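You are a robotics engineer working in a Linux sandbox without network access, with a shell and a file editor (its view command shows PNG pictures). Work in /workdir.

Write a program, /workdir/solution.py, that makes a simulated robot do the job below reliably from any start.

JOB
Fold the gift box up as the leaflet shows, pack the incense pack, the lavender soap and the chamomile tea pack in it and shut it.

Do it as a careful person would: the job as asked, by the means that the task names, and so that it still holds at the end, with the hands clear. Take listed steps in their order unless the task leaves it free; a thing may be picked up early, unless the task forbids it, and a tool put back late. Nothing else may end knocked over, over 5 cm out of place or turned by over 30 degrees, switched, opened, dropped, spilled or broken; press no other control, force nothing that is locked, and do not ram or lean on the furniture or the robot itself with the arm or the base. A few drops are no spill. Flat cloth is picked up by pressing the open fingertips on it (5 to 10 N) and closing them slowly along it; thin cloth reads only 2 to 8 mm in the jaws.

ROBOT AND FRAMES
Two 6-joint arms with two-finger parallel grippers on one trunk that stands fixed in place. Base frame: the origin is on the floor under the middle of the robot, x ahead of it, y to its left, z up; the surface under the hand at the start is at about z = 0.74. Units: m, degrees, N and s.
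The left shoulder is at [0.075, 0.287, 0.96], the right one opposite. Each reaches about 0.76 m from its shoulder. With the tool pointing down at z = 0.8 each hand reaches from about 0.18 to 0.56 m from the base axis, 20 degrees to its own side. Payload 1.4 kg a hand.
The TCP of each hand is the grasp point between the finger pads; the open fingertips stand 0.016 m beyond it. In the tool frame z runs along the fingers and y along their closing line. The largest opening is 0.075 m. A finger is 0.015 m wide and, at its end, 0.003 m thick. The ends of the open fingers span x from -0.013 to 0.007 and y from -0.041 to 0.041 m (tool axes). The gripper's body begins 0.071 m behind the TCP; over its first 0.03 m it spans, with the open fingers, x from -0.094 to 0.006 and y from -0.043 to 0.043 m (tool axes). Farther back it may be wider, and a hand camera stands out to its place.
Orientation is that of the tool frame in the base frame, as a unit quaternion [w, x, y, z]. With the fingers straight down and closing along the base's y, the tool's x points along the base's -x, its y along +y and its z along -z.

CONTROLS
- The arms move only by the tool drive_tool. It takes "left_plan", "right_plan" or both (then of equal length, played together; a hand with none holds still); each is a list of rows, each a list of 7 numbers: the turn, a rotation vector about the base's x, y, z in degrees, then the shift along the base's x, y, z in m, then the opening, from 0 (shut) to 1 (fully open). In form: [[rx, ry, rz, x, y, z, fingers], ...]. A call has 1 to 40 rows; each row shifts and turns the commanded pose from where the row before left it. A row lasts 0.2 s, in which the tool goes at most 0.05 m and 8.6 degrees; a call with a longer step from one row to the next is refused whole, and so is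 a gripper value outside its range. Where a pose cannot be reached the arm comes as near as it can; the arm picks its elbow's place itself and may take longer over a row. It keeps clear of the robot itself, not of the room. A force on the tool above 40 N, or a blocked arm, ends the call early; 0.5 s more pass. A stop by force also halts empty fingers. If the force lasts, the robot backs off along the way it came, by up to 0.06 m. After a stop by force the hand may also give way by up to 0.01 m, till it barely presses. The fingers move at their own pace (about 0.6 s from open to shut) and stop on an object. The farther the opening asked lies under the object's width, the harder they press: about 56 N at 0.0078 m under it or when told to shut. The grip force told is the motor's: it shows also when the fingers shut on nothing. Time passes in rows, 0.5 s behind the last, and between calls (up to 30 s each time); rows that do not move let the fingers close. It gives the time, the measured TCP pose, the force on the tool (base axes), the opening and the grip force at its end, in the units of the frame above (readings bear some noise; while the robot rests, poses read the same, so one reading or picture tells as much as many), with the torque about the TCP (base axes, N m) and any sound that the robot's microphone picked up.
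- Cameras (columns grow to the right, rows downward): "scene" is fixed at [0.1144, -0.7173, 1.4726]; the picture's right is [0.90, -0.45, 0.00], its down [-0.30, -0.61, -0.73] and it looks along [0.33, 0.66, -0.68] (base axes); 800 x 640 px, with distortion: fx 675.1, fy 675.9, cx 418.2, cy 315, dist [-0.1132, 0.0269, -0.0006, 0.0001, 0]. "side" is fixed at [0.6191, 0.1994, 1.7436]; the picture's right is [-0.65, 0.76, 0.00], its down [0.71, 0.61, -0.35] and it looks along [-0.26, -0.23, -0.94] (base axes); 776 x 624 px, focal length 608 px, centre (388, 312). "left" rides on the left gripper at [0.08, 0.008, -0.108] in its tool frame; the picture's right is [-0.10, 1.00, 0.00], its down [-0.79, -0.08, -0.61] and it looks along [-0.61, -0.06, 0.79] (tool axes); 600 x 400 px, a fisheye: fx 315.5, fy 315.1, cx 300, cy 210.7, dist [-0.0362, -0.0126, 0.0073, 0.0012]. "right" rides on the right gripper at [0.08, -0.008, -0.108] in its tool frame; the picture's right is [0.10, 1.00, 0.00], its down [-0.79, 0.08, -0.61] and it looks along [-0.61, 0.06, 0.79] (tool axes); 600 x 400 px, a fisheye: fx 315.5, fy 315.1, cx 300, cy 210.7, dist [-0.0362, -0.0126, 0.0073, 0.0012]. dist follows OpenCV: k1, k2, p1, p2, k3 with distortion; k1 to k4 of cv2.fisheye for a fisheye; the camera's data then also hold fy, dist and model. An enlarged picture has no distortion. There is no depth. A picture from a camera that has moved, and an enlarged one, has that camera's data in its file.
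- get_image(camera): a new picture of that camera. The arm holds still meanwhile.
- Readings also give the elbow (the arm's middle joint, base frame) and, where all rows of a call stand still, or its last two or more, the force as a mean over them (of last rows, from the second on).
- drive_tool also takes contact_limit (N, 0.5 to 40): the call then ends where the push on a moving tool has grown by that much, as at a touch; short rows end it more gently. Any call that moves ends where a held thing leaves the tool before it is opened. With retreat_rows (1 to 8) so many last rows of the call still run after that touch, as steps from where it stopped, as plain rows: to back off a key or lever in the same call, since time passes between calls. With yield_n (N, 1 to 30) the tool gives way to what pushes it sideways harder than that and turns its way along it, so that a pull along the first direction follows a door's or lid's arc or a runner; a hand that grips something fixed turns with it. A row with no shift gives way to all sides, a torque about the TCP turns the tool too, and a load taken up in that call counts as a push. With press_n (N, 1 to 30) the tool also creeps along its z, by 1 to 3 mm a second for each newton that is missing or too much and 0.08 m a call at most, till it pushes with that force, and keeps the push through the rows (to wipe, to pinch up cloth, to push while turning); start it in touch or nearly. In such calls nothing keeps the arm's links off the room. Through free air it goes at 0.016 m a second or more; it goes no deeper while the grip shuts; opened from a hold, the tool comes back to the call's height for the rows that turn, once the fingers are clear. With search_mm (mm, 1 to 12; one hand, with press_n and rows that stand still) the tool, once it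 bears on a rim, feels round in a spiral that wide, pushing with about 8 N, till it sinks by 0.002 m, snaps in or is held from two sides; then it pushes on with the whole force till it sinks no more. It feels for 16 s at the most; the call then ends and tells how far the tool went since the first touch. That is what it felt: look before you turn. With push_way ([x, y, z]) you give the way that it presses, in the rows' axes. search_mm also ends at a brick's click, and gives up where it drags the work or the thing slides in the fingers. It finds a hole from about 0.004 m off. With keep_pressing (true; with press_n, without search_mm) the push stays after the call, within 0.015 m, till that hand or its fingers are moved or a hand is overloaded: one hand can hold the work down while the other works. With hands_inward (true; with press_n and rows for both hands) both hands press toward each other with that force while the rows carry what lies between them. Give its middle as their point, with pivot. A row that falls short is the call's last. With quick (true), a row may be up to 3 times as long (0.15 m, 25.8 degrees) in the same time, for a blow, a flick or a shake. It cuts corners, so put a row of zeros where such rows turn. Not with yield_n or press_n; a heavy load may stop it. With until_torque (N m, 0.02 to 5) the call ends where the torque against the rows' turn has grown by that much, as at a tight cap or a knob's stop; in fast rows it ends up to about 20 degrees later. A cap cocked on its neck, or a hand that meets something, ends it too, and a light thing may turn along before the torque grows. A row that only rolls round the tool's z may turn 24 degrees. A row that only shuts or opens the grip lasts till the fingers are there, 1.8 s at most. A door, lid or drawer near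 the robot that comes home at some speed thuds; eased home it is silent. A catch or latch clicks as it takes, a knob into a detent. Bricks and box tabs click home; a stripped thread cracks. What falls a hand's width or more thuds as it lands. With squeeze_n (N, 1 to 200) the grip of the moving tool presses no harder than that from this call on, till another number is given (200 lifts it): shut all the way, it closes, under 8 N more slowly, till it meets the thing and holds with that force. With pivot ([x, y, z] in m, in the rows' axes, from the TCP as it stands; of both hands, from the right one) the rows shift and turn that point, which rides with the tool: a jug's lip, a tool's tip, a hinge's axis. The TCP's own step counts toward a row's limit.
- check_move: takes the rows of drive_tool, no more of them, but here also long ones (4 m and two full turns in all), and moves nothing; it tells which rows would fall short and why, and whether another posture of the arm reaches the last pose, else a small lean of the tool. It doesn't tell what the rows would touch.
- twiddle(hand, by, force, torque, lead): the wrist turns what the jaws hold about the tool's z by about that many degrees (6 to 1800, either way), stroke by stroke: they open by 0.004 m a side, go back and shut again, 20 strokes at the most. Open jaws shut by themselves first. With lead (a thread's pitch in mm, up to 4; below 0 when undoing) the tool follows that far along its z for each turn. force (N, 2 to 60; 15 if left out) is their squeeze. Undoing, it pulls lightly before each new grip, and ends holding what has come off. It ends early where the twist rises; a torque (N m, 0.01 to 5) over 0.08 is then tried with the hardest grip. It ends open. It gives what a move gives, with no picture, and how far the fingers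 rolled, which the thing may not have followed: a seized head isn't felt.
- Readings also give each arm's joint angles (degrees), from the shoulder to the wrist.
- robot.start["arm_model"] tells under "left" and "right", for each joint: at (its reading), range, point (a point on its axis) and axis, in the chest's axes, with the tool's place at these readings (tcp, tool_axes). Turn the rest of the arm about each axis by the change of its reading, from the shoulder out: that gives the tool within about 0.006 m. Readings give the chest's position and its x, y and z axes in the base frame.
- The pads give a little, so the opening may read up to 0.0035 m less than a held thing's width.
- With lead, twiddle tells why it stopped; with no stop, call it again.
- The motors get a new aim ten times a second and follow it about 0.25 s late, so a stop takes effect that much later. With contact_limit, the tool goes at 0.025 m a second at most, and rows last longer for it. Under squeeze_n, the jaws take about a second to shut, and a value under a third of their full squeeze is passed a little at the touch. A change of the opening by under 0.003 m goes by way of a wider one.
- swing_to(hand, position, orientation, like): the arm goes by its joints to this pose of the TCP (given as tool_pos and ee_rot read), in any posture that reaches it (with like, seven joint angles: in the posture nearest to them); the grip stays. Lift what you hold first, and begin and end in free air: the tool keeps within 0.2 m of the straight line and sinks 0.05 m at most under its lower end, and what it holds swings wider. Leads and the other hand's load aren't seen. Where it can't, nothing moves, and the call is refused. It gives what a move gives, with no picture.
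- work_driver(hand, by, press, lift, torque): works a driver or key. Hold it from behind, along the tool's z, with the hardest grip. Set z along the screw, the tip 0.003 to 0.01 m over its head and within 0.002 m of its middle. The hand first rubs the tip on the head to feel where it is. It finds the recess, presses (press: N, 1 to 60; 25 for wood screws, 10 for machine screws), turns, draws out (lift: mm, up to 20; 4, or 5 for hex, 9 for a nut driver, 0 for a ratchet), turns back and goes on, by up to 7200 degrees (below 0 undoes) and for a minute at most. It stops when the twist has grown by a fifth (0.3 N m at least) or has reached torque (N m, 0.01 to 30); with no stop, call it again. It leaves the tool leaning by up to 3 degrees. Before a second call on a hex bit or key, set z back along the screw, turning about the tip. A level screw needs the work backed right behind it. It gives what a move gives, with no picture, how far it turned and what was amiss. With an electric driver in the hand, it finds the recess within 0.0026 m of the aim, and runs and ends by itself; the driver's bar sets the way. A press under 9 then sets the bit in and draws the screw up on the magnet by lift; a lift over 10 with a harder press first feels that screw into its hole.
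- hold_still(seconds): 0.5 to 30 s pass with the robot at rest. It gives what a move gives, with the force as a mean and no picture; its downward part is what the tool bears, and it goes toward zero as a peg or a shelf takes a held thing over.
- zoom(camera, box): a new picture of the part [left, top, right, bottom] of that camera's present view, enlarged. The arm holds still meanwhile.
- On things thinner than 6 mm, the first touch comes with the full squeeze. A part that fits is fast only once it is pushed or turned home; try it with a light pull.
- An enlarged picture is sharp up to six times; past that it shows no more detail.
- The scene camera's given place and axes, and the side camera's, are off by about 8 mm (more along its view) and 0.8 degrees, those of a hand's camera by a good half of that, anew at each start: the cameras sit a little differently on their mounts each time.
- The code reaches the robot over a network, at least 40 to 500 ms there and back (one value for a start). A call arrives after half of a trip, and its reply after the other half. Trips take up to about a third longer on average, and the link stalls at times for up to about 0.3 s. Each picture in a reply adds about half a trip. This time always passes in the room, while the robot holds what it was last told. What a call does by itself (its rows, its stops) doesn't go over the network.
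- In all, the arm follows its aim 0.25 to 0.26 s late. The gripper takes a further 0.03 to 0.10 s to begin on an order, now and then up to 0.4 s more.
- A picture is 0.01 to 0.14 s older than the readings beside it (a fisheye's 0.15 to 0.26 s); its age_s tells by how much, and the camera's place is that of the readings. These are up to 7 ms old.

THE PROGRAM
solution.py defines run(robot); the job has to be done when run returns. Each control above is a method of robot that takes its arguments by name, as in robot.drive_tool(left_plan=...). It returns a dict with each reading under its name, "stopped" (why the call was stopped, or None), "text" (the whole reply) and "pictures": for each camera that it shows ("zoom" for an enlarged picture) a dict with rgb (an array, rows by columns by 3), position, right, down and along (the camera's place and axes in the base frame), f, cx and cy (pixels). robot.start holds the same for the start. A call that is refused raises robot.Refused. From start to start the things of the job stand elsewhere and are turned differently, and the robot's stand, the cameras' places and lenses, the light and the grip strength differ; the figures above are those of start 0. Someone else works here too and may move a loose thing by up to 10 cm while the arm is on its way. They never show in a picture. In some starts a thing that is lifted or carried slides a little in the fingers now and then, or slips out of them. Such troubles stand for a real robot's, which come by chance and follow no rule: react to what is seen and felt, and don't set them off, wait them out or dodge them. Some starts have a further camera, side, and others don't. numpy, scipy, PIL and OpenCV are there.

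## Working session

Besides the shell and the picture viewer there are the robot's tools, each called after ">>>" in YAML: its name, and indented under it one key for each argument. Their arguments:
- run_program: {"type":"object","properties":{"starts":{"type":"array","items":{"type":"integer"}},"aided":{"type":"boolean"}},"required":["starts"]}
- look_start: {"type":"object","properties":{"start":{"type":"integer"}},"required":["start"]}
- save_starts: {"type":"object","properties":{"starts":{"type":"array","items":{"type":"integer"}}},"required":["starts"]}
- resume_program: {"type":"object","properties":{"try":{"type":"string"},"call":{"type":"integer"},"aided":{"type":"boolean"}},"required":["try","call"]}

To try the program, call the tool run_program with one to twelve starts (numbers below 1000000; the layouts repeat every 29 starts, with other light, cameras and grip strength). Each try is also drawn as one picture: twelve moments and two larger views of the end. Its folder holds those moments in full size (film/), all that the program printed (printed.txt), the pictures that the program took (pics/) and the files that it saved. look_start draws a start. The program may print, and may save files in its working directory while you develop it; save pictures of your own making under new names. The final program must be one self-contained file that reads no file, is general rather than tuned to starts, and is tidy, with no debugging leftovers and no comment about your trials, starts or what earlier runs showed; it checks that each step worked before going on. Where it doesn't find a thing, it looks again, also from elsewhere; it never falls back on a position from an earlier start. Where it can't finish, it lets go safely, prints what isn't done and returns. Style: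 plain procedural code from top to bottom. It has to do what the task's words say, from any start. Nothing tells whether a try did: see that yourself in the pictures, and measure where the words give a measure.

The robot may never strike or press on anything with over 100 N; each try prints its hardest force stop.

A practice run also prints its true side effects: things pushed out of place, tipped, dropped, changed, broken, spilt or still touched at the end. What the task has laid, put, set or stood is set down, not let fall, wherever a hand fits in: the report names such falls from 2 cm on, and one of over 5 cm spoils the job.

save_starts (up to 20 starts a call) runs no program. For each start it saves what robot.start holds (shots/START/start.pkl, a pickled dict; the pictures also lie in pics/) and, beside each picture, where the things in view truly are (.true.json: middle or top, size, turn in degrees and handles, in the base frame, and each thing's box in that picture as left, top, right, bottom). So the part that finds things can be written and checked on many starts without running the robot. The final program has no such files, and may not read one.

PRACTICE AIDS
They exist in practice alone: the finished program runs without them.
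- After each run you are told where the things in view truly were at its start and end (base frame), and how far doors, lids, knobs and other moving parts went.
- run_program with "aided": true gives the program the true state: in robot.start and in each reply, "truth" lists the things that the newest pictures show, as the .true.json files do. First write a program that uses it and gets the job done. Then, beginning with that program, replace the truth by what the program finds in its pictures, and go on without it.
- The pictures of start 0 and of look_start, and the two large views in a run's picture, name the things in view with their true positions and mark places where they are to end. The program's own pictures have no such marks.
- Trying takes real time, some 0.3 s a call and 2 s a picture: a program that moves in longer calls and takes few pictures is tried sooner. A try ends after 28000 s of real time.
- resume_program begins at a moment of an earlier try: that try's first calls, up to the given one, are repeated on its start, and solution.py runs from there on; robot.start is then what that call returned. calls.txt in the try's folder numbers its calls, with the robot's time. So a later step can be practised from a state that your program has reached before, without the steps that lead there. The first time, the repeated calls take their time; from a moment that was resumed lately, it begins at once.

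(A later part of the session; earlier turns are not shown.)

>>> run_program:
  starts: [57,79,21,13]
  aided: true

```text
start 57: the program ran to its end; ended at 202 s after 128 calls; force stops 0; side effects: none; picture: runs/082_start57/film.png
truly, at the start (base frame, m): gift box middle [0.346, -0.13, 0.741], turned 3.0 degrees; incense pack middle [0.525, -0.192, 0.75], turned -111.0 degrees; gift box inside top [0.345, -0.128, 0.743], turned 3.0 degrees; lavender soap middle [0.474, 0.297, 0.75], turned -164.0 degrees; chamomile tea pack middle [0.348, 0.265, 0.75], turned 75.0 degrees; gift box left lid wing middle [0.229, 0.074, 0.741], turned to 0.0 degrees (shut 90.0, open 0.0); gift box lid middle [0.335, 0.076, 0.741], turned to 0.0 degrees (shut 90.0, open 0.0); gift box left side middle [0.23, -0.136, 0.741], turned to 0.0 degrees (shut 90.0, open 0.0); gift box lid flap middle [0.33, 0.172, 0.741], turned to 0.0 degrees (shut 90.0, open 0.0); gift box left back ear middle [0.225, -0.031, 0.741], turned to 0.0 degrees (shut 90.0, open 0.0); gift box back wall middle [0.34, -0.024, 0.741], turned to -0.0 degrees (shut 90.0, open 0.0); gift box left front ear middle [0.236, -0.243, 0.741], turned to -0.0 degrees (shut 90.0, open 0.0); gift box right lid wing middle [0.44, 0.085, 0.741], turned to 0.0 degrees (shut 90.0, open 0.0); gift box front wall middle [0.351, -0.235, 0.741], turned to -0.0 degrees (shut 90.0, open 0.0); gift box wall top middle [0.352, -0.263, 0.741], turned to -0.0 degrees (shut 90.0, open 0.0); gift box right back ear middle [0.455, -0.019, 0.741], turned to 0.0 degrees (shut 90.0, open 0.0)
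truly, at the end (base frame, m): gift box middle [0.346, -0.13, 0.741], turned 3.0 degrees; incense pack middle [0.592, -0.367, 0.75], turned 171.0 degrees; gift box inside top [0.345, -0.128, 0.743], turned 3.0 degrees; lavender soap middle [0.502, 0.346, 0.75], turned -175.0 degrees; chamomile tea pack middle [0.35, 0.376, 0.75], turned 14.0 degrees; gift box inner wall middle [0.354, -0.29, 0.741], turned to 0.0 degrees (shut 90.0, open 0.0); gift box wall top middle [0.352, -0.263, 0.741], turned to -0.0 degrees (shut 90.0, open 0.0); gift box left front ear middle [0.236, -0.243, 0.741], turned to -0.0 degrees (shut 90.0, open 0.0); gift box front wall middle [0.351, -0.235, 0.741], turned to -0.0 degrees (shut 90.0, open 0.0); gift box lid flap middle [0.33, 0.172, 0.741], turned to 0.0 degrees (shut 90.0, open 0.0); gift box right front ear middle [0.466, -0.231, 0.741], turned to -0.0 degrees (shut 90.0, open 0.0); gift box left side middle [0.23, -0.136, 0.741], turned to 0.0 degrees (shut 90.0, open 0.0); gift box right side middle [0.461, -0.124, 0.741], turned to 0.0 degrees (shut 90.0, open 0.0); gift box lid middle [0.335, 0.076, 0.741], turned to 0.0 degrees (shut 90.0, open 0.0); gift box left lid wing middle [0.229, 0.074, 0.741], turned to 0.0 degrees (shut 90.0, open 0.0); gift box right lid wing middle [0.44, 0.085, 0.741], turned to 0.0 degrees (shut 90.0, open 0.0)
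truly, parts that move: gift box left lid wing turns from 90 (shut) to 0 (open) degrees: 0 at the start, 0 to 0 on the way, 0 at the end; gift box lid turns from 90 (shut) to 0 (open) degrees: 0 at the start, 0 to 0 on the way, 0 at the end; gift box left side turns from 90 (shut) to 0 (open) degrees: 0 at the start, 0 to 0 on the way, 0 at the end; gift box lid flap turns from 90 (shut) to 0 (open) degrees: 0 at the start, 0 to 0 on the way, 0 at the end; gift box left back ear turns from 90 (shut) to 0 (open) degrees: 0 at the start, 0 to 0 on the way, 0 at the end; gift box back wall turns from 90 (shut) to 0 (open) degrees: -0 at the start, -0 to -0 on the way, -0 at the end; gift box left front ear turns from 90 (shut) to 0 (open) degrees: -0 at the start, -0 to -0 on the way, -0 at the end; gift box right lid wing turns from 90 (shut) to 0 (open) degrees: 0 at the start, 0 to 0 on the way, 0 at the end
Not done: fold the far side up; fold the near side up; fold the ears in; fold and lock the front wall; raise the back wall; fold the near wing; fold the far wing; fold the flap; set the box down for packing; pack the incense pack; pack the lavender soap; pack the chamomile tea pack; shut the lid

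start 79: the program ran to its end; ended at 176 s after 107 calls; force stops 0; side effects: none; picture: runs/082_start79/film.png
truly, at the start (base frame, m): gift box middle [0.376, -0.166, 0.741], turned 5.0 degrees; incense pack middle [0.49, -0.442, 0.75], turned -140.0 degrees; gift box inside top [0.375, -0.165, 0.743], turned 5.0 degrees; lavender soap middle [0.218, 0.161, 0.75], turned -43.0 degrees; chamomile tea pack middle [0.486, 0.199, 0.75], turned -113.0 degrees; gift box lid flap middle [0.348, 0.135, 0.741], turned to 0.0 degrees (shut 90.0, open 0.0); gift box lid middle [0.357, 0.039, 0.741], turned to 0.0 degrees (shut 90.0, open 0.0); gift box left side middle [0.26, -0.177, 0.741], turned to 0.0 degrees (shut 90.0, open 0.0); gift box left front ear middle [0.27, -0.284, 0.741], turned to -0.0 degrees (shut 90.0, open 0.0); gift box front wall middle [0.385, -0.272, 0.741], turned to -0.0 degrees (shut 90.0, open 0.0); gift box left lid wing middle [0.251, 0.032, 0.741], turned to 0.0 degrees (shut 90.0, open 0.0); gift box wall top middle [0.388, -0.299, 0.741], turned to -0.0 degrees (shut 90.0, open 0.0); gift box inner wall middle [0.39, -0.326, 0.741], turned to 0.0 degrees (shut 90.0, open 0.0); gift box right lid wing middle [0.461, 0.052, 0.741], turned to 0.0 degrees (shut 90.0, open 0.0); gift box back wall middle [0.366, -0.061, 0.741], turned to -0.0 degrees (shut 90.0, open 0.0); gift box left back ear middle [0.251, -0.072, 0.741], turned to 0.0 degrees (shut 90.0, open 0.0)
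truly, at the end (base frame, m): gift box middle [0.376, -0.166, 0.741], turned 5.0 degrees; incense pack middle [0.49, -0.442, 0.75], turned -140.0 degrees; gift box inside top [0.375, -0.165, 0.743], turned 5.0 degrees; lavender soap middle [0.336, -0.489, 0.75], turned 145.0 degrees; chamomile tea pack middle [0.521, 0.309, 0.75], turned -179.0 degrees; gift box left front ear middle [0.27, -0.284, 0.741], turned to -0.0 degrees (shut 90.0, open 0.0); gift box inner wall middle [0.39, -0.326, 0.741], turned to 0.0 degrees (shut 90.0, open 0.0); gift box wall top middle [0.388, -0.299, 0.741], turned to -0.0 degrees (shut 90.0, open 0.0); gift box front wall middle [0.385, -0.272, 0.741], turned to -0.0 degrees (shut 90.0, open 0.0); gift box left side middle [0.26, -0.177, 0.741], turned to 0.0 degrees (shut 90.0, open 0.0); gift box lid flap middle [0.348, 0.135, 0.741], turned to 0.0 degrees (shut 90.0, open 0.0); gift box right front ear middle [0.5, -0.263, 0.741], turned to -0.0 degrees (shut 90.0, open 0.0); gift box left back ear middle [0.251, -0.072, 0.741], turned to 0.0 degrees (shut 90.0, open 0.0); gift box right side middle [0.491, -0.156, 0.741], turned to 0.0 degrees (shut 90.0, open 0.0); gift box back wall middle [0.366, -0.061, 0.741], turned to -0.0 degrees (shut 90.0, open 0.0); gift box lid middle [0.357, 0.039, 0.741], turned to 0.0 degrees (shut 90.0, open 0.0)
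truly, parts that move: gift box lid flap turns from 90 (shut) to 0 (open) degrees: 0 at the start, 0 to 0 on the way, 0 at the end; gift box lid turns from 90 (shut) to 0 (open) degrees: 0 at the start, 0 to 0 on the way, 0 at the end; gift box left side turns from 90 (shut) to 0 (open) degrees: 0 at the start, 0 to 0 on the way, 0 at the end; gift box left front ear turns from 90 (shut) to 0 (open) degrees: -0 at the start, -0 to -0 on the way, -0 at the end; gift box front wall turns from 90 (shut) to 0 (open) degrees: -0 at the start, -0 to -0 on the way, -0 at the end; gift box left lid wing turns from 90 (shut) to 0 (open) degrees: 0 at the start, 0 to 0 on the way, 0 at the end; gift box wall top turns from 90 (shut) to 0 (open) degrees: -0 at the start, -0 to -0 on the way, -0 at the end; gift box inner wall turns from 90 (shut) to 0 (open) degrees: 0 at the start, 0 to 0 on the way, 0 at the end
Not done: fold the far side up; fold the near side up; fold the ears in; fold and lock the front wall; raise the back wall; fold the near wing; fold the far wing; fold the flap; set the box down for packing; pack the incense pack; pack the lavender soap; pack the chamomile tea pack; shut the lid

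start 21: the program ran to its end; ended at 236 s after 141 calls; force stops 0; side effects: none; picture: runs/082_start21/film.png
truly, at the start (base frame, m): gift box middle [0.376, -0.166, 0.741], turned 5.0 degrees; incense pack middle [0.49, -0.442, 0.75], turned -140.0 degrees; gift box inside top [0.375, -0.165, 0.743], turned 5.0 degrees; lavender soap middle [0.218, 0.161, 0.75], turned -43.0 degrees; chamomile tea pack middle [0.486, 0.199, 0.75], turned -113.0 degrees; gift box left lid wing middle [0.251, 0.032, 0.741], turned to 0.0 degrees (shut 90.0, open 0.0); gift box lid middle [0.357, 0.039, 0.741], turned to 0.0 degrees (shut 90.0, open 0.0); gift box left back ear middle [0.251, -0.072, 0.741], turned to 0.0 degrees (shut 90.0, open 0.0); gift box lid flap middle [0.348, 0.135, 0.741], turned to 0.0 degrees (shut 90.0, open 0.0); gift box left front ear middle [0.27, -0.284, 0.741], turned to -0.0 degrees (shut 90.0, open 0.0); gift box back wall middle [0.366, -0.061, 0.741], turned to -0.0 degrees (shut 90.0, open 0.0); gift box left side middle [0.26, -0.177, 0.741], turned to 0.0 degrees (shut 90.0, open 0.0); gift box front wall middle [0.385, -0.272, 0.741], turned to -0.0 degrees (shut 90.0, open 0.0); gift box wall top middle [0.388, -0.299, 0.741], turned to -0.0 degrees (shut 90.0, open 0.0); gift box inner wall middle [0.39, -0.326, 0.741], turned to 0.0 degrees (shut 90.0, open 0.0); gift box right lid wing middle [0.461, 0.052, 0.741], turned to 0.0 degrees (shut 90.0, open 0.0)
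truly, at the end (base frame, m): gift box middle [0.376, -0.166, 0.741], turned 5.0 degrees; incense pack middle [0.49, -0.442, 0.75], turned -140.0 degrees; gift box inside top [0.375, -0.165, 0.743], turned 5.0 degrees; lavender soap middle [0.332, -0.489, 0.75], turned 146.0 degrees; chamomile tea pack middle [0.519, 0.31, 0.75], turned -179.0 degrees; gift box left front ear middle [0.27, -0.284, 0.741], turned to -0.0 degrees (shut 90.0, open 0.0); gift box inner wall middle [0.39, -0.326, 0.741], turned to 0.0 degrees (shut 90.0, open 0.0); gift box wall top middle [0.388, -0.299, 0.741], turned to -0.0 degrees (shut 90.0, open 0.0); gift box front wall middle [0.385, -0.272, 0.741], turned to -0.0 degrees (shut 90.0, open 0.0); gift box left side middle [0.26, -0.177, 0.741], turned to 0.0 degrees (shut 90.0, open 0.0); gift box lid flap middle [0.348, 0.135, 0.741], turned to 0.0 degrees (shut 90.0, open 0.0); gift box right front ear middle [0.5, -0.263, 0.741], turned to -0.0 degrees (shut 90.0, open 0.0); gift box left back ear middle [0.251, -0.072, 0.741], turned to 0.0 degrees (shut 90.0, open 0.0); gift box right side middle [0.491, -0.156, 0.741], turned to 0.0 degrees (shut 90.0, open 0.0); gift box back wall middle [0.366, -0.061, 0.741], turned to -0.0 degrees (shut 90.0, open 0.0); gift box lid middle [0.357, 0.039, 0.741], turned to 0.0 degrees (shut 90.0, open 0.0)
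truly, parts that move: gift box left lid wing turns from 90 (shut) to 0 (open) degrees: 0 at the start, 0 to 0 on the way, 0 at the end; gift box lid turns from 90 (shut) to 0 (open) degrees: 0 at the start, 0 to 0 on the way, 0 at the end; gift box left back ear turns from 90 (shut) to 0 (open) degrees: 0 at the start, 0 to 0 on the way, 0 at the end; gift box lid flap turns from 90 (shut) to 0 (open) degrees: 0 at the start, 0 to 0 on the way, 0 at the end; gift box left front ear turns from 90 (shut) to 0 (open) degrees: -0 at the start, -0 to -0 on the way, -0 at the end; gift box back wall turns from 90 (shut) to 0 (open) degrees: -0 at the start, -0 to -0 on the way, -0 at the end; gift box left side turns from 90 (shut) to 0 (open) degrees: 0 at the start, 0 to 0 on the way, 0 at the end; gift box front wall turns from 90 (shut) to 0 (open) degrees: -0 at the start, -0 to -0 on the way, -0 at the end
clear the lavender soap out of the way: it slipped out of the fingers
Not done: fold the far side up; fold the near side up; fold the ears in; fold and lock the front wall; raise the back wall; fold the near wing; fold the far wing; fold the flap; set the box down for packing; pack the incense pack; pack the lavender soap; pack the chamomile tea pack; shut the lid

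start 13: the program ran to its end; ended at 235 s after 137 calls; force stops 0; side effects: none; picture: runs/082_start13/film.png
truly, at the start (base frame, m): gift box middle [0.481, -0.05, 0.741], turned 163.0 degrees; incense pack middle [0.616, -0.328, 0.75], turned 11.0 degrees; gift box inside top [0.481, -0.052, 0.743], turned 163.0 degrees; lavender soap middle [0.322, 0.289, 0.75], turned 126.0 degrees; chamomile tea pack middle [0.553, 0.314, 0.75], turned -132.0 degrees; gift box right back ear middle [0.341, -0.118, 0.741], turned to 0.0 degrees (shut 90.0, open 0.0); gift box right front ear middle [0.401, 0.086, 0.741], turned to -0.0 degrees (shut 90.0, open 0.0); gift box right lid wing middle [0.321, -0.221, 0.741], turned to 0.0 degrees (shut 90.0, open 0.0); gift box right side middle [0.371, -0.017, 0.741], turned to 0.0 degrees (shut 90.0, open 0.0); gift box back wall middle [0.451, -0.152, 0.741], turned to -0.0 degrees (shut 90.0, open 0.0); gift box lid middle [0.423, -0.248, 0.741], turned to 0.0 degrees (shut 90.0, open 0.0); gift box wall top middle [0.52, 0.077, 0.741], turned to -0.0 degrees (shut 90.0, open 0.0); gift box inner wall middle [0.527, 0.103, 0.741], turned to 0.0 degrees (shut 90.0, open 0.0); gift box front wall middle [0.512, 0.051, 0.741], turned to -0.0 degrees (shut 90.0, open 0.0); gift box lid flap middle [0.395, -0.34, 0.741], turned to 0.0 degrees (shut 90.0, open 0.0); gift box left lid wing middle [0.523, -0.281, 0.741], turned to 0.0 degrees (shut 90.0, open 0.0)
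truly, at the end (base frame, m): gift box middle [0.481, -0.05, 0.741], turned 163.0 degrees; incense pack middle [0.61, -0.403, 0.75], turned -11.0 degrees; gift box inside top [0.481, -0.052, 0.743], turned 163.0 degrees; lavender soap middle [0.346, 0.43, 0.75], turned -155.0 degrees; chamomile tea pack middle [0.583, 0.339, 0.75], turned -176.0 degrees; gift box lid flap middle [0.395, -0.34, 0.741], turned to 0.0 degrees (shut 90.0, open 0.0); gift box right lid wing middle [0.321, -0.221, 0.741], turned to 0.0 degrees (shut 90.0, open 0.0); gift box lid middle [0.423, -0.248, 0.741], turned to 0.0 degrees (shut 90.0, open 0.0); gift box right back ear middle [0.341, -0.118, 0.741], turned to 0.0 degrees (shut 90.0, open 0.0); gift box left lid wing middle [0.523, -0.281, 0.741], turned to 0.0 degrees (shut 90.0, open 0.0); gift box back wall middle [0.451, -0.152, 0.741], turned to -0.0 degrees (shut 90.0, open 0.0); gift box right front ear middle [0.401, 0.086, 0.741], turned to -0.0 degrees (shut 90.0, open 0.0); gift box left back ear middle [0.562, -0.184, 0.741], turned to 0.0 degrees (shut 90.0, open 0.0); gift box right side middle [0.371, -0.017, 0.741], turned to 0.0 degrees (shut 90.0, open 0.0); gift box inner wall middle [0.527, 0.103, 0.741], turned to 0.0 degrees (shut 90.0, open 0.0); gift box wall top middle [0.52, 0.077, 0.741], turned to -0.0 degrees (shut 90.0, open 0.0)
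truly, parts that move: gift box right back ear turns from 90 (shut) to 0 (open) degrees: 0 at the start, 0 to 0 on the way, 0 at the end; gift box right front ear turns from 90 (shut) to 0 (open) degrees: -0 at the start, -0 to -0 on the way, -0 at the end; gift box right lid wing turns from 90 (shut) to 0 (open) degrees: 0 at the start, 0 to 0 on the way, 0 at the end; gift box right side turns from 90 (shut) to 0 (open) degrees: 0 at the start, 0 to 0 on the way, 0 at the end; gift box back wall turns from 90 (shut) to 0 (open) degrees: -0 at the start, -0 to -0 on the way, -0 at the end; gift box lid turns from 90 (shut) to 0 (open) degrees: 0 at the start, 0 to 0 on the way, 0 at the end; gift box wall top turns from 90 (shut) to 0 (open) degrees: -0 at the start, -0 to -0 on the way, -0 at the end; gift box inner wall turns from 90 (shut) to 0 (open) degrees: 0 at the start, 0 to 0 on the way, 0 at the end
Not done: fold the far side up; fold the near side up; fold the ears in; fold and lock the front wall; raise the back wall; fold the near wing; fold the far wing; fold the flap; set the box down for packing; pack the incense pack; pack the lavender soap; pack the chamomile tea pack; shut the lid
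```

```bash
cd /workdir; grep "offsets\|>>\|!!\|item#" runs/082_*/log.txt | cut -c1-260 | head -80
```

```text
runs/082_start13/log.txt:105 offsets [-0.4 -0.1  1.1  0.3 -1.5 -2.4  7.3  4.9  4. ] [ 0.5  0.9  0.1  0.4 -1.2 -1.7  2.  -1.9  5.5] [1.8 1.2 0.8 0.9 1.6 1.4 0.7 0.6 1.4] [0.3 0.4 0.3 0.3 0.3 0.3 0.2 0.3 0.2] est 478,50,16 true 481,50,17
runs/082_start13/log.txt:120 item#24 survey incense q0.79 at 615,329,750,-12 inbox 210,230,10 err -1,1,0,-1
runs/082_start13/log.txt:120 item#24 survey lavende q0.88 at 321,-292,750,53 inbox -246,-284,10 err -1,-3,0,-1
runs/082_start13/log.txt:120 item#24 survey chamomi q0.81 at 551,-319,750,-49 inbox -33,-374,10 err -2,-5,0,-1
runs/082_start13/log.txt:127 item#25 near incense q0.77 at 616,328,751,-11 inbox 210,228,11 err 0,0,1,0
runs/082_start13/log.txt:130 item#26 near incense q0.79 at 617,325,752,-11 inbox 210,225,12 err 1,-3,2,0
runs/082_start13/log.txt:153 item#27 near incense q0.72 at 613,401,751,11 inbox 228,300,11 err 3,-2,1,0
runs/082_start13/log.txt:164 item#28 near lavende q0.89 at 318,-292,751,53 inbox -249,-284,11 err -4,-3,1,-1
runs/082_start13/log.txt:167 item#29 near lavende q0.93 at 318,-290,750,54 inbox -249,-282,10 err -4,-1,0,0
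runs/082_start13/log.txt:190 item#30 near lavende q0.88 at 343,-433,751,-25 inbox -265,-425,11 err -3,-3,1,0
runs/082_start13/log.txt:200 item#31 near chamomi q0.87 at 554,-316,749,131 inbox -30,-372,9 err 1,-2,-1,-1
runs/082_start13/log.txt:203 item#32 near chamomi q0.88 at 553,-317,749,131 inbox -31,-373,9 err 0,-3,-1,-1
runs/082_start13/log.txt:224 item#33 near chamomi q0.84 at 582,-341,749,-5 inbox -10,-404,9 err -1,-2,-1,-1
runs/082_start21/log.txt:80 offsets [-0.5  0.3  0.7 -2.   1.7  2.2 -2.3 -0.4  5.4] [  0.5   0.2   0.5  -5.6  -0.2   2.1 -16.7  -0.3   6.1] [1.7 1.3 0.9 0.8 0.9 1.4 0.6 0.9 0.4] [0.2 0.3 0.3 0.5 0.2 0.3 0.1 0.2 0.2] est 377,-168,6 true 376,-166,5
runs/082_start21/log.txt:93 item#20 survey incense q0.67 at 495,-446,750,41 inbox 90,-288,10 err 5,-4,0,1
runs/082_start21/log.txt:93 item#20 survey lavende q0.55 at 219,164,750,138 inbox -126,346,10 err 1,3,0,1
runs/082_start21/log.txt:93 item#20 survey chamomi q0.60 at 487,201,750,68 inbox 145,357,10 err 1,2,0,1
runs/082_start21/log.txt:102 item#21 near lavende q0.32 at 213,161,750,138 inbox -131,344,10 err -5,0,0,1
runs/082_start21/log.txt:105 item#22 near lavende q0.39 at 232,236,749,123 inbox -105,417,9 err -7,1,-1,1
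runs/082_start21/log.txt:108 item#23 near lavende q0.55 at 232,238,750,123 inbox -106,418,10 err -7,3,0,1
runs/082_start21/log.txt:128 !! it slipped out of the fingers
runs/082_start21/log.txt:149 item#27 survey incense q0.76 at 496,-443,750,41 inbox 90,-286,10 err 6,-1,0,1
runs/082_start21/log.txt:149 item#27 survey lavende q0.90 at 236,232,750,122 inbox -100,412,10 err 0,3,0,0
runs/082_start21/log.txt:149 item#27 survey chamomi q0.78 at 486,201,750,67 inbox 146,357,10 err 0,2,0,0
runs/082_start21/log.txt:166 item#29 near lavende q0.68 at 231,229,752,-58 inbox -107,409,12 err -5,0,2,0
runs/082_start21/log.txt:169 item#30 near lavende q0.49 at 230,231,750,-58 inbox -109,411,10 err -6,2,0,0
runs/082_start21/log.txt:193 item#31 near lavende q0.79 at 338,-490,750,-35 inbox -70,-317,10 err 6,-1,0,-1
runs/082_start21/log.txt:204 item#32 near chamomi q0.87 at 489,201,748,68 inbox 147,356,8 err 3,2,-2,1
runs/082_start21/log.txt:206 item#33 near chamomi q0.88 at 488,200,749,67 inbox 146,356,9 err 2,1,-1,0
runs/082_start21/log.txt:226 item#34 near chamomi q0.82 at 522,310,747,181 inbox 190,461,7 err 3,0,-3,0
runs/082_start57/log.txt:80 offsets [ -0.5   0.4   0.4   7.1   2.7  -1.5  23.  -13.9  -3.9] [ 0.7 -0.1  0.8 -1.  -0.9 -0.1 -4.5 -8.3  3.2] [2.4 1.9 1.7 1.6 1.2 1.4 0.7 1.  2.3] [0.7 0.4 0.2 0.3 0.2 0.4 0.3 0.4 0.8] est 339,-137,3 true 346,-130,3
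runs/082_start57/log.txt:93 item#20 survey incense q0.52 at 517,-200,750,69 inbox 175,-72,10 err -8,-8,0,0
runs/082_start57/log.txt:93 item#20 survey lavende q0.92 at 463,296,750,16 inbox 147,426,10 err -11,-1,0,0
runs/082_start57/log.txt:93 item#20 survey chamomi q0.85 at 337,263,750,75 inbox 20,399,10 err -11,-2,0,0
runs/082_start57/log.txt:100 item#21 near incense q0.64 at 520,-197,749,69 inbox 178,-69,9 err -5,-5,-1,0
runs/082_start57/log.txt:103 item#22 near incense q0.37 at 519,-202,750,69 inbox 176,-74,10 err -6,-10,0,0
runs/082_start57/log.txt:127 item#23 near incense q0.64 at 590,-373,748,171 inbox 239,-248,8 err -2,-6,-2,0
runs/082_start57/log.txt:136 item#24 near lavende q0.91 at 466,292,747,196 inbox 150,422,7 err -8,-5,-3,0
runs/082_start57/log.txt:139 item#25 near lavende q0.90 at 466,292,749,16 inbox 149,422,9 err -8,-5,-1,0
runs/082_start57/log.txt:159 item#26 near lavende q0.88 at 494,342,748,185 inbox 181,470,8 err -8,-4,-2,0
runs/082_start57/log.txt:169 item#27 near chamomi q0.83 at 339,262,748,75 inbox 22,398,8 err -9,-3,-2,0
runs/082_start57/log.txt:172 item#28 near chamomi q0.79 at 339,261,748,75 inbox 21,398,8 err -9,-4,-2,0
runs/082_start57/log.txt:193 item#29 near chamomi q0.81 at 341,371,748,14 inbox 28,508,8 err -9,-5,-2,0
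runs/082_start79/log.txt:81 offsets [-0.5  0.4  0.5 -2.2  2.2  1.4 -5.  -0.6  5.7] [  0.4   0.6   0.2  -5.3  -0.3   2.  -16.4  -0.    6.9] [1.6 1.1 1.3 1.2 0.8 1.3 0.5 1.  0.5] [0.3 0.2 0.3 0.2 0.4 0.5 0.2 0.3 0.2] est 378,-168,6 true 376,-166,5
runs/082_start79/log.txt:94 item#20 survey incense q0.65 at 494,-445,750,41 inbox 90,-287,10 err 4,-3,0,1
runs/082_start79/log.txt:94 item#20 survey lavende q0.84 at 217,166,750,-42 inbox -128,348,10 err -1,5,0,1
runs/082_start79/log.txt:94 item#20 survey chamomi q0.61 at 489,202,750,67 inbox 147,358,10 err 3,3,0,0
runs/082_start79/log.txt:103 item#21 near lavende q0.57 at 213,160,750,138 inbox -132,343,10 err -5,-1,0,1
runs/082_start79/log.txt:106 item#22 near lavende q0.42 at 214,160,749,138 inbox -131,342,9 err -4,-1,-1,1
runs/082_start79/log.txt:131 item#23 near lavende q0.81 at 342,-492,749,145 inbox -66,-319,9 err 6,-3,-1,0
runs/082_start79/log.txt:142 item#24 near chamomi q0.84 at 489,200,750,67 inbox 146,356,10 err 3,1,0,0
runs/082_start79/log.txt:145 item#25 near chamomi q0.85 at 488,201,749,67 inbox 145,357,9 err 2,2,-1,0
runs/082_start79/log.txt:166 item#26 near chamomi q0.79 at 523,312,749,182 inbox 191,464,9 err 2,3,-1,1
```

```bash
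cd /workdir; cat fin/1_model.py; cat build.sh
```

```text
"""Folds the gift box up from its flat blank, packs the three things in it and shuts it.

Lengths are in mm, angles in degrees. The box frame has its origin on the table under the middle of the box's floor,
X across the box and away from the robot, Y toward the lid and Z up. The steps are written for a lid that lies to the
robot's left; where it lies to the right, all readings, pictures and orders are mirrored.
"""
import re
from collections import namedtuple
from contextlib import suppress
from itertools import product
from types import SimpleNamespace

import cv2
import numpy as np
from scipy.ndimage import maximum_filter1d
from scipy.optimize import least_squares, minimize
from scipy.spatial.transform import Rotation

TABLE = 740.0
CARD = 2.8
X, Y, Z = np.eye(3)
SIDE = {'left': 1, 'right': -1}
ITEMS = {'incense pack': (130, 30, 20), 'lavender soap': (75, 46, 20), 'chamomile tea pack': (80, 50, 21)}

Pose = namedtuple('Pose', 'p R grip')

link = SimpleNamespace()
arms = {hand: SimpleNamespace() for hand in SIDE}
box = SimpleNamespace()
items = {}


class Mishap(Exception):
    """A step did not go as planned."""


def check(condition, complaint):
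    if not condition:
        raise Mishap(complaint)


# ---------------------------------------------------------------- geometry

def turn(vector):
    """Rotation matrix of a rotation vector in degrees."""
    return cv2.Rodrigues(np.radians(np.array(vector, float)))[0]


def turn_of(R):
    return np.degrees(Rotation.from_matrix(R).as_rotvec())


def norm(v):
    return np.linalg.norm(v, axis=-1)


def unit(v):
    return v / (norm(v)[..., None] + 1e-9)


def heading(v):
    return np.degrees(np.arctan2(v[1], v[0]))


def both_halves(half):
    """An outline that is symmetric in X, from its half at X > 0."""
    return half + [(-x, y) for x, y in half[::-1]]


def blank_panels():
    """name: (parent, a point on the crease, the axis about which it folds up, its outline in the flat blank).
    The names that end in + lie at X > 0, those in - at X < 0."""
    panels = {
        'floor': (None, (0, 0), Z, both_halves([(91.6, -81.5), (91.6, 81.5)])),
        'front': ('floor', (0, -81.5), -X, both_halves([(93, -131), (93, -81.5)])),
        'top': ('front', (0, -129.6), -X, both_halves([(89, -136.5), (89, -129.6)])),
        'inner': ('top', (0, -136.5), -X, both_halves([(86.3, -183.3), (89, -136.5)])),
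        'back': ('floor', (0, 81.5), X, both_halves([(91.4, 81.5), (91.4, 130.8)])),
        'lid': ('back', (0, 129.6), X, both_halves([(88.2, 129.6), (88.2, 284)])),
        'flap': ('lid', (0, 282.5), X, both_halves([(82.5, 282.5), (71, 324)])),
    }
    for s in (1, -1):
        side = named('side', s)
        for name, parent, point, axis, outline in (
                ('side', 'floor', (91.6, 0), -s * Y, [(91.6, -79), (139.8, -79), (139.8, 79), (91.6, 79)]),
                ('ear', side, (0, -78.3), -X, [(95, -78.3), (95, -138.7), (128.2, -138.7), (138, -118), (138, -78.3)]),
                ('rear', side, (0, 78.3), X, [(95, 78.3), (138, 78.3), (138, 114.5), (128.1, 134.4), (95, 134.4)]),
                ('tab', 'inner', (0, 0), Z, [(33, -183.3), (33, -186.3), (68, -186.3), (68, -183.3)]),
                ('wing', 'lid', (87.2, 0), -s * Y, [(87.2, 136.5), (96, 138.4), (103.6, 143.2), (116.6, 159.4),
                                                    (127.5, 180.5), (127.5, 262), (87.2, 277)])):
            panels[named(name, s)] = (parent, (s * point[0], point[1]), axis, [(s * x, y) for x, y in outline][::s])
    return panels


def named(kind, s):
    return kind + ('+' if s > 0 else '-')


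PANELS = blank_panels()


def panel_frames(angles):
    """For each panel (R, t), which carry a point of the flat blank to its place in the box frame."""
    frames = {None: (np.eye(3), CARD / 2 * Z)}
    for name, (parent, point, axis, _) in PANELS.items():
        R, t = frames[parent]
        fold, point = turn(axis * angles.get(name, 0)), np.array([*point, 0.0])
        frames[name] = (R @ fold, t + R @ (point - fold @ point))
    return frames


def stacked_frames(angles):
    frames = panel_frames(angles)
    return np.array([frames[name][0] for name in PANELS]), np.array([frames[name][1] for name in PANELS])


def points_round(outline, spacing):
    """Points along a closed outline, with its corners."""
    corners = np.array(outline, float)
    return np.vstack([np.linspace(a, b, int(norm(b - a) / spacing) + 1, endpoint=False)
                      for a, b in zip(corners, np.roll(corners, -1, 0))])


def cuboid(size, centre, yaw):
    rim = points_round(both_halves([(size[0] / 2, -size[1] / 2), (size[0] / 2, size[1] / 2)]), 45)
    return np.vstack([np.c_[rim, np.full(len(rim), z)] for z in (-size[2] / 2, size[2] / 2)]) @ turn(yaw * Z).T + centre


# ---------------------------------------------------------------- the arms

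# From the shoulder to the wrist: each joint's axis, the link that follows it, and the joint's range.
JOINTS = ((Z, (20, 0, 0), -180, 180), (Y, (0, 0, 264), -88, 88), (Y, (245, 0, 60), -64, 85),
          (Y, (0, 0, -74), -178, -2), (X, (0, 0, 0), -88, 88), (Z, (-44, 0, -166.3), -118, 118))


def shoulder(hand):
    return np.array([60.0, 300 * SIDE[hand], 960])


def tool_pose(hand, angles):
    p, R = shoulder(hand), np.eye(3)
    for (axis, length, _, _), angle in zip(JOINTS, angles):
        R = R @ turn(angle * axis)
        p = p + R @ length
    return Pose(p, R * [-1, 1, -1], 0)


def joint_angles(hand, pose):
    """The angles that give this pose (base frame); where it is out of reach, those of the stretched arm."""
    wrist = pose.p - pose.R @ [44, 0, 166.3] - shoulder(hand)
    swing = turn(heading(wrist) * Z)
    along = swing.T @ pose.R[:, 2]
    pitch, lean = np.degrees([np.arctan2(-along[0], -along[2]), np.arcsin(along[1])])
    reach = swing.T @ wrist - 20 * X + turn(pitch * Y) @ (74 * Z)
    upper, fore = 264, np.hypot(245, 60)
    bend = np.arccos(np.clip((reach @ reach - upper ** 2 - fore ** 2) / (2 * upper * fore), -1, 1))
    lift = np.degrees(np.arctan2(reach[0], reach[2]) - np.arctan2(fore * np.sin(bend), upper + fore * np.cos(bend)))
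    elbow = np.degrees(bend - np.arctan2(245, 60))
    roll = heading((swing @ turn(pitch * Y) @ turn(lean * X)).T @ -pose.R[:, 0])
    return np.array([heading(wrist), lift, elbow, pitch - lift - elbow, lean, roll])


def displaced(hand, pose, offsets):
    """Where the tool comes to lie when the joints turn on from this pose by so much."""
    angles = joint_angles(hand, pose)
    before, after = tool_pose(hand, angles), tool_pose(hand, angles + offsets)
    return Pose(pose.p + after.p - before.p, after.R, pose.grip)


def calibrated(hand, pose):
    """A pose that the arm reads, as it truly lies by the arm's offsets: six of its joints, and a shift of it all."""
    offsets = arms[hand].offsets
    return shifted(displaced(hand, pose, offsets[:6]), offsets[6:])


def as_read(hand, pose):
    offsets = arms[hand].offsets
    return displaced(hand, shifted(pose, -offsets[6:]), -offsets[:6])


def joint_margin(hand, pose):
    """How far the arm's tightest joint stays from its limit at this pose (base frame); below 0 out of reach."""
    offsets = arms[hand].offsets
    angles = joint_angles(hand, shifted(pose, -offsets[6:])) - offsets[:6]
    return min(min(angle - low, high - angle) for angle, (_, _, low, high) in zip(angles, JOINTS))


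def hand_balls(pose):
    """The hand's bulk as balls round the camera, the motor, the fingers and their sliders: their centres and radii."""
    fingers = [(x, s * (y + pose.grip / 2), z, 14) for s in (1, -1) for x, y, z in ((-12, -5, -5), (-84, 10, -58), (-7, 10, -62))]
    balls = np.array([(82, 0, -120, 30), (-44, 0, -100, 45), *fingers])
    return pose.p + balls[:, :3] @ pose.R.T, balls[:, 3]


def stand_gap(hand, pose):
    """How far the robot takes this hand to be from its own stand at this pose (base frame)."""
    centres, radii = hand_balls(as_read(hand, pose))
    return (centres[:, 0] - radii).min() - 177


def at_ease(hand, pose, above=45):
    """Whether the arm reaches this pose (base frame) and so much room above it."""
    return all(joint_margin(hand, shifted(pose, up * Z)) > 5 for up in (0, above)) and stand_gap(hand, pose) > 0
#!/bin/bash
cd /workdir
if [ "$1" = final ]; then cat fin/[1-6]*.py | grep -v '#D$' > solution.py; else cat fin/[1-6]*.py fin/dev.py $1 > solution.py; fi
python3 -m py_compile solution.py
```

```bash
cd /workdir; ./build.sh; cp -r fin w/fin_083; wc -l solution.py
```

```text
1903 solution.py
```

>>> run_program:
  starts: [28,57,86,21,79,24,20,13,2,6,17,26]
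  aided: true

```text
start 28: the program ran to its end; ended at 1169 s after 622 calls; force stops 0; side effects: none; picture: runs/083_start28/film.png
truly, at the start (base frame, m): gift box middle [0.346, -0.13, 0.741], turned 3.0 degrees; incense pack middle [0.525, -0.192, 0.75], turned -111.0 degrees; gift box inside top [0.345, -0.128, 0.743], turned 3.0 degrees; lavender soap middle [0.474, 0.297, 0.75], turned -164.0 degrees; chamomile tea pack middle [0.348, 0.265, 0.75], turned 75.0 degrees; gift box lid flap middle [0.33, 0.172, 0.741], turned to 0.0 degrees (shut 90.0, open 0.0); gift box lid middle [0.335, 0.076, 0.741], turned to 0.0 degrees (shut 90.0, open 0.0); gift box left side middle [0.23, -0.136, 0.741], turned to 0.0 degrees (shut 90.0, open 0.0); gift box left lid wing middle [0.229, 0.074, 0.741], turned to 0.0 degrees (shut 90.0, open 0.0); gift box back wall middle [0.34, -0.024, 0.741], turned to -0.0 degrees (shut 90.0, open 0.0); gift box front wall middle [0.351, -0.235, 0.741], turned to -0.0 degrees (shut 90.0, open 0.0); gift box right lid wing middle [0.44, 0.085, 0.741], turned to 0.0 degrees (shut 90.0, open 0.0); gift box left back ear middle [0.225, -0.031, 0.741], turned to 0.0 degrees (shut 90.0, open 0.0); gift box left front ear middle [0.236, -0.243, 0.741], turned to -0.0 degrees (shut 90.0, open 0.0); gift box wall top middle [0.352, -0.263, 0.741], turned to -0.0 degrees (shut 90.0, open 0.0); gift box right side middle [0.461, -0.124, 0.741], turned to 0.0 degrees (shut 90.0, open 0.0)
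truly, at the end (base frame, m): gift box middle [0.388, -0.035, 0.741], turned 10.0 degrees; incense pack middle [0.377, 0.019, 0.753], turned -170.0 degrees; gift box inside top [0.388, -0.033, 0.743], turned 10.0 degrees; lavender soap middle [0.429, -0.046, 0.753], turned 100.0 degrees; gift box left front ear middle [0.34, -0.123, 0.766], turned to 89.6 degrees (shut 90.0, open 0.0); gift box wall top middle [0.402, -0.112, 0.79], turned to 81.1 degrees (shut 90.0, open 0.0); gift box front wall middle [0.402, -0.115, 0.766], turned to 89.5 degrees (shut 90.0, open 0.0); gift box inner wall middle [0.401, -0.108, 0.767], turned to 98.0 degrees (shut 90.0, open 0.0); gift box lid flap middle [0.4, -0.104, 0.764], turned to 85.2 degrees (shut 90.0, open 0.0); gift box left side middle [0.298, -0.051, 0.766], turned to 89.6 degrees (shut 90.0, open 0.0); gift box left lid wing middle [0.301, -0.046, 0.768], turned to 88.0 degrees (shut 90.0, open 0.0); gift box lid middle [0.387, -0.028, 0.787], turned to 94.5 degrees (shut 90.0, open 0.0); gift box back wall middle [0.373, 0.047, 0.766], turned to 87.5 degrees (shut 90.0, open 0.0); gift box left back ear middle [0.31, 0.031, 0.766], turned to 89.4 degrees (shut 90.0, open 0.0); gift box right back ear middle [0.437, 0.054, 0.766], turned to 89.4 degrees (shut 90.0, open 0.0); gift box right lid wing middle [0.473, -0.015, 0.768], turned to 88.7 degrees (shut 90.0, open 0.0)
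truly, parts that move: gift box lid flap turns from 90 (shut) to 0 (open) degrees: 0 at the start, -20 to 123.3 on the way, 85.2 at the end; gift box lid turns from 90 (shut) to 0 (open) degrees: 0 at the start, -1.1 to 94.5 on the way, 94.5 at the end; gift box left side turns from 90 (shut) to 0 (open) degrees: 0 at the start, 0 to 147.8 on the way, 89.6 at the end; gift box left lid wing turns from 90 (shut) to 0 (open) degrees: 0 at the start, -0.2 to 149.3 on the way, 88 at the end; gift box back wall turns from 90 (shut) to 0 (open) degrees: -0 at the start, -2.2 to 88.6 on the way, 87.5 at the end; gift box front wall turns from 90 (shut) to 0 (open) degrees: -0 at the start, -2.9 to 90.6 on the way, 89.5 at the end; gift box right lid wing turns from 90 (shut) to 0 (open) degrees: 0 at the start, 0 to 154.1 on the way, 88.7 at the end; gift box left back ear turns from 90 (shut) to 0 (open) degrees: 0 at the start, -27.8 to 148.7 on the way, 89.4 at the end
The gift box is folded, packed and shut.

start 57: the program ran to its end; ended at 1065 s after 591 calls; force stops 0; side effects: none; picture: runs/083_start57/film.png
truly, at the start (base frame, m): gift box middle [0.346, -0.13, 0.741], turned 3.0 degrees; incense pack middle [0.525, -0.192, 0.75], turned -111.0 degrees; gift box inside top [0.345, -0.128, 0.743], turned 3.0 degrees; lavender soap middle [0.474, 0.297, 0.75], turned -164.0 degrees; chamomile tea pack middle [0.348, 0.265, 0.75], turned 75.0 degrees; gift box left lid wing middle [0.229, 0.074, 0.741], turned to 0.0 degrees (shut 90.0, open 0.0); gift box lid middle [0.335, 0.076, 0.741], turned to 0.0 degrees (shut 90.0, open 0.0); gift box left side middle [0.23, -0.136, 0.741], turned to 0.0 degrees (shut 90.0, open 0.0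); gift box lid flap middle [0.33, 0.172, 0.741], turned to 0.0 degrees (shut 90.0, open 0.0); gift box left back ear middle [0.225, -0.031, 0.741], turned to 0.0 degrees (shut 90.0, open 0.0); gift box back wall middle [0.34, -0.024, 0.741], turned to -0.0 degrees (shut 90.0, open 0.0); gift box left front ear middle [0.236, -0.243, 0.741], turned to -0.0 degrees (shut 90.0, open 0.0); gift box right lid wing middle [0.44, 0.085, 0.741], turned to 0.0 degrees (shut 90.0, open 0.0); gift box front wall middle [0.351, -0.235, 0.741], turned to -0.0 degrees (shut 90.0, open 0.0); gift box wall top middle [0.352, -0.263, 0.741], turned to -0.0 degrees (shut 90.0, open 0.0); gift box right back ear middle [0.455, -0.019, 0.741], turned to 0.0 degrees (shut 90.0, open 0.0)
truly, at the end (base frame, m): gift box middle [0.388, -0.04, 0.741], turned 11.0 degrees; incense pack middle [0.377, 0.013, 0.753], turned -169.0 degrees; gift box inside top [0.388, -0.038, 0.743], turned 11.0 degrees; lavender soap middle [0.431, -0.048, 0.753], turned 102.0 degrees; chamomile tea pack middle [0.357, -0.06, 0.753], turned -79.0 degrees; gift box left front ear middle [0.342, -0.128, 0.766], turned to 89.6 degrees (shut 90.0, open 0.0); gift box wall top middle [0.403, -0.117, 0.79], turned to 81.0 degrees (shut 90.0, open 0.0); gift box front wall middle [0.404, -0.12, 0.766], turned to 89.5 degrees (shut 90.0, open 0.0); gift box inner wall middle [0.403, -0.113, 0.767], turned to 98.0 degrees (shut 90.0, open 0.0); gift box lid flap middle [0.402, -0.108, 0.763], turned to 84.8 degrees (shut 90.0, open 0.0); gift box left side middle [0.298, -0.057, 0.766], turned to 89.7 degrees (shut 90.0, open 0.0); gift box left lid wing middle [0.301, -0.052, 0.768], turned to 87.9 degrees (shut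 90.0, open 0.0); gift box right front ear middle [0.465, -0.105, 0.766], turned to 89.6 degrees (shut 90.0, open 0.0); gift box lid middle [0.387, -0.033, 0.786], turned to 94.9 degrees (shut 90.0, open 0.0); gift box back wall middle [0.373, 0.042, 0.766], turned to 87.5 degrees (shut 90.0, open 0.0); gift box left back ear middle [0.31, 0.025, 0.766], turned to 89.4 degrees (shut 90.0, open 0.0)
truly, parts that move: gift box left lid wing turns from 90 (shut) to 0 (open) degrees: 0 at the start, 0 to 149.3 on the way, 87.9 at the end; gift box lid turns from 90 (shut) to 0 (open) degrees: 0 at the start, -0.9 to 94.9 on the way, 94.9 at the end; gift box left side turns from 90 (shut) to 0 (open) degrees: 0 at the start, 0 to 147.6 on the way, 89.7 at the end; gift box lid flap turns from 90 (shut) to 0 (open) degrees: 0 at the start, -18.2 to 121.9 on the way, 84.8 at the end; gift box left back ear turns from 90 (shut) to 0 (open) degrees: 0 at the start, -27.8 to 148.2 on the way, 89.4 at the end; gift box back wall turns from 90 (shut) to 0 (open) degrees: -0 at the start, -1.5 to 90.5 on the way, 87.5 at the end; gift box left front ear turns from 90 (shut) to 0 (open) degrees: -0 at the start, -27.5 to 148.4 on the way, 89.6 at the end; gift box right lid wing turns from 90 (shut) to 0 (open) degrees: 0 at the start, -1.4 to 153.1 on the way, 87.8 at the end
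The gift box is folded, packed and shut.

start 86: the program ran to its end; ended at 1198 s after 579 calls; force stops 0; side effects: none; picture: runs/083_start86/film.png
truly, at the start (base frame, m): gift box middle [0.346, -0.13, 0.741], turned 3.0 degrees; incense pack middle [0.525, -0.192, 0.75], turned -111.0 degrees; gift box inside top [0.345, -0.128, 0.743], turned 3.0 degrees; lavender soap middle [0.474, 0.297, 0.75], turned -164.0 degrees; chamomile tea pack middle [0.348, 0.265, 0.75], turned 75.0 degrees; gift box lid middle [0.335, 0.076, 0.741], turned to 0.0 degrees (shut 90.0, open 0.0); gift box lid flap middle [0.33, 0.172, 0.741], turned to 0.0 degrees (shut 90.0, open 0.0); gift box left side middle [0.23, -0.136, 0.741], turned to 0.0 degrees (shut 90.0, open 0.0); gift box left back ear middle [0.225, -0.031, 0.741], turned to 0.0 degrees (shut 90.0, open 0.0); gift box left lid wing middle [0.229, 0.074, 0.741], turned to 0.0 degrees (shut 90.0, open 0.0); gift box back wall middle [0.34, -0.024, 0.741], turned to -0.0 degrees (shut 90.0, open 0.0); gift box right lid wing middle [0.44, 0.085, 0.741], turned to 0.0 degrees (shut 90.0, open 0.0); gift box left front ear middle [0.236, -0.243, 0.741], turned to -0.0 degrees (shut 90.0, open 0.0); gift box front wall middle [0.351, -0.235, 0.741], turned to -0.0 degrees (shut 90.0, open 0.0); gift box right back ear middle [0.455, -0.019, 0.741], turned to 0.0 degrees (shut 90.0, open 0.0); gift box wall top middle [0.352, -0.263, 0.741], turned to -0.0 degrees (shut 90.0, open 0.0)
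truly, at the end (base frame, m): gift box middle [0.39, -0.041, 0.741], turned 9.0 degrees; incense pack middle [0.375, 0.012, 0.753], turned -171.0 degrees; gift box inside top [0.39, -0.039, 0.743], turned 9.0 degrees; lavender soap middle [0.431, -0.056, 0.753], turned 98.0 degrees; chamomile tea pack middle [0.358, -0.06, 0.753], turned -81.0 degrees; gift box left front ear middle [0.341, -0.128, 0.766], turned to 89.6 degrees (shut 90.0, open 0.0); gift box wall top middle [0.403, -0.119, 0.79], turned to 80.0 degrees (shut 90.0, open 0.0); gift box front wall middle [0.403, -0.122, 0.766], turned to 89.5 degrees (shut 90.0, open 0.0); gift box inner wall middle [0.402, -0.115, 0.767], turned to 99.0 degrees (shut 90.0, open 0.0); gift box lid flap middle [0.401, -0.11, 0.764], turned to 85.0 degrees (shut 90.0, open 0.0); gift box left side middle [0.3, -0.056, 0.766], turned to 89.6 degrees (shut 90.0, open 0.0); gift box left lid wing middle [0.303, -0.05, 0.768], turned to 87.9 degrees (shut 90.0, open 0.0); gift box right front ear middle [0.464, -0.109, 0.766], turned to 89.6 degrees (shut 90.0, open 0.0); gift box lid middle [0.389, -0.034, 0.786], turned to 94.7 degrees (shut 90.0, open 0.0); gift box back wall middle [0.377, 0.041, 0.766], turned to 87.5 degrees (shut 90.0, open 0.0); gift box left back ear middle [0.314, 0.026, 0.766], turned to 89.4 degrees (shut 90.0, open 0.0)
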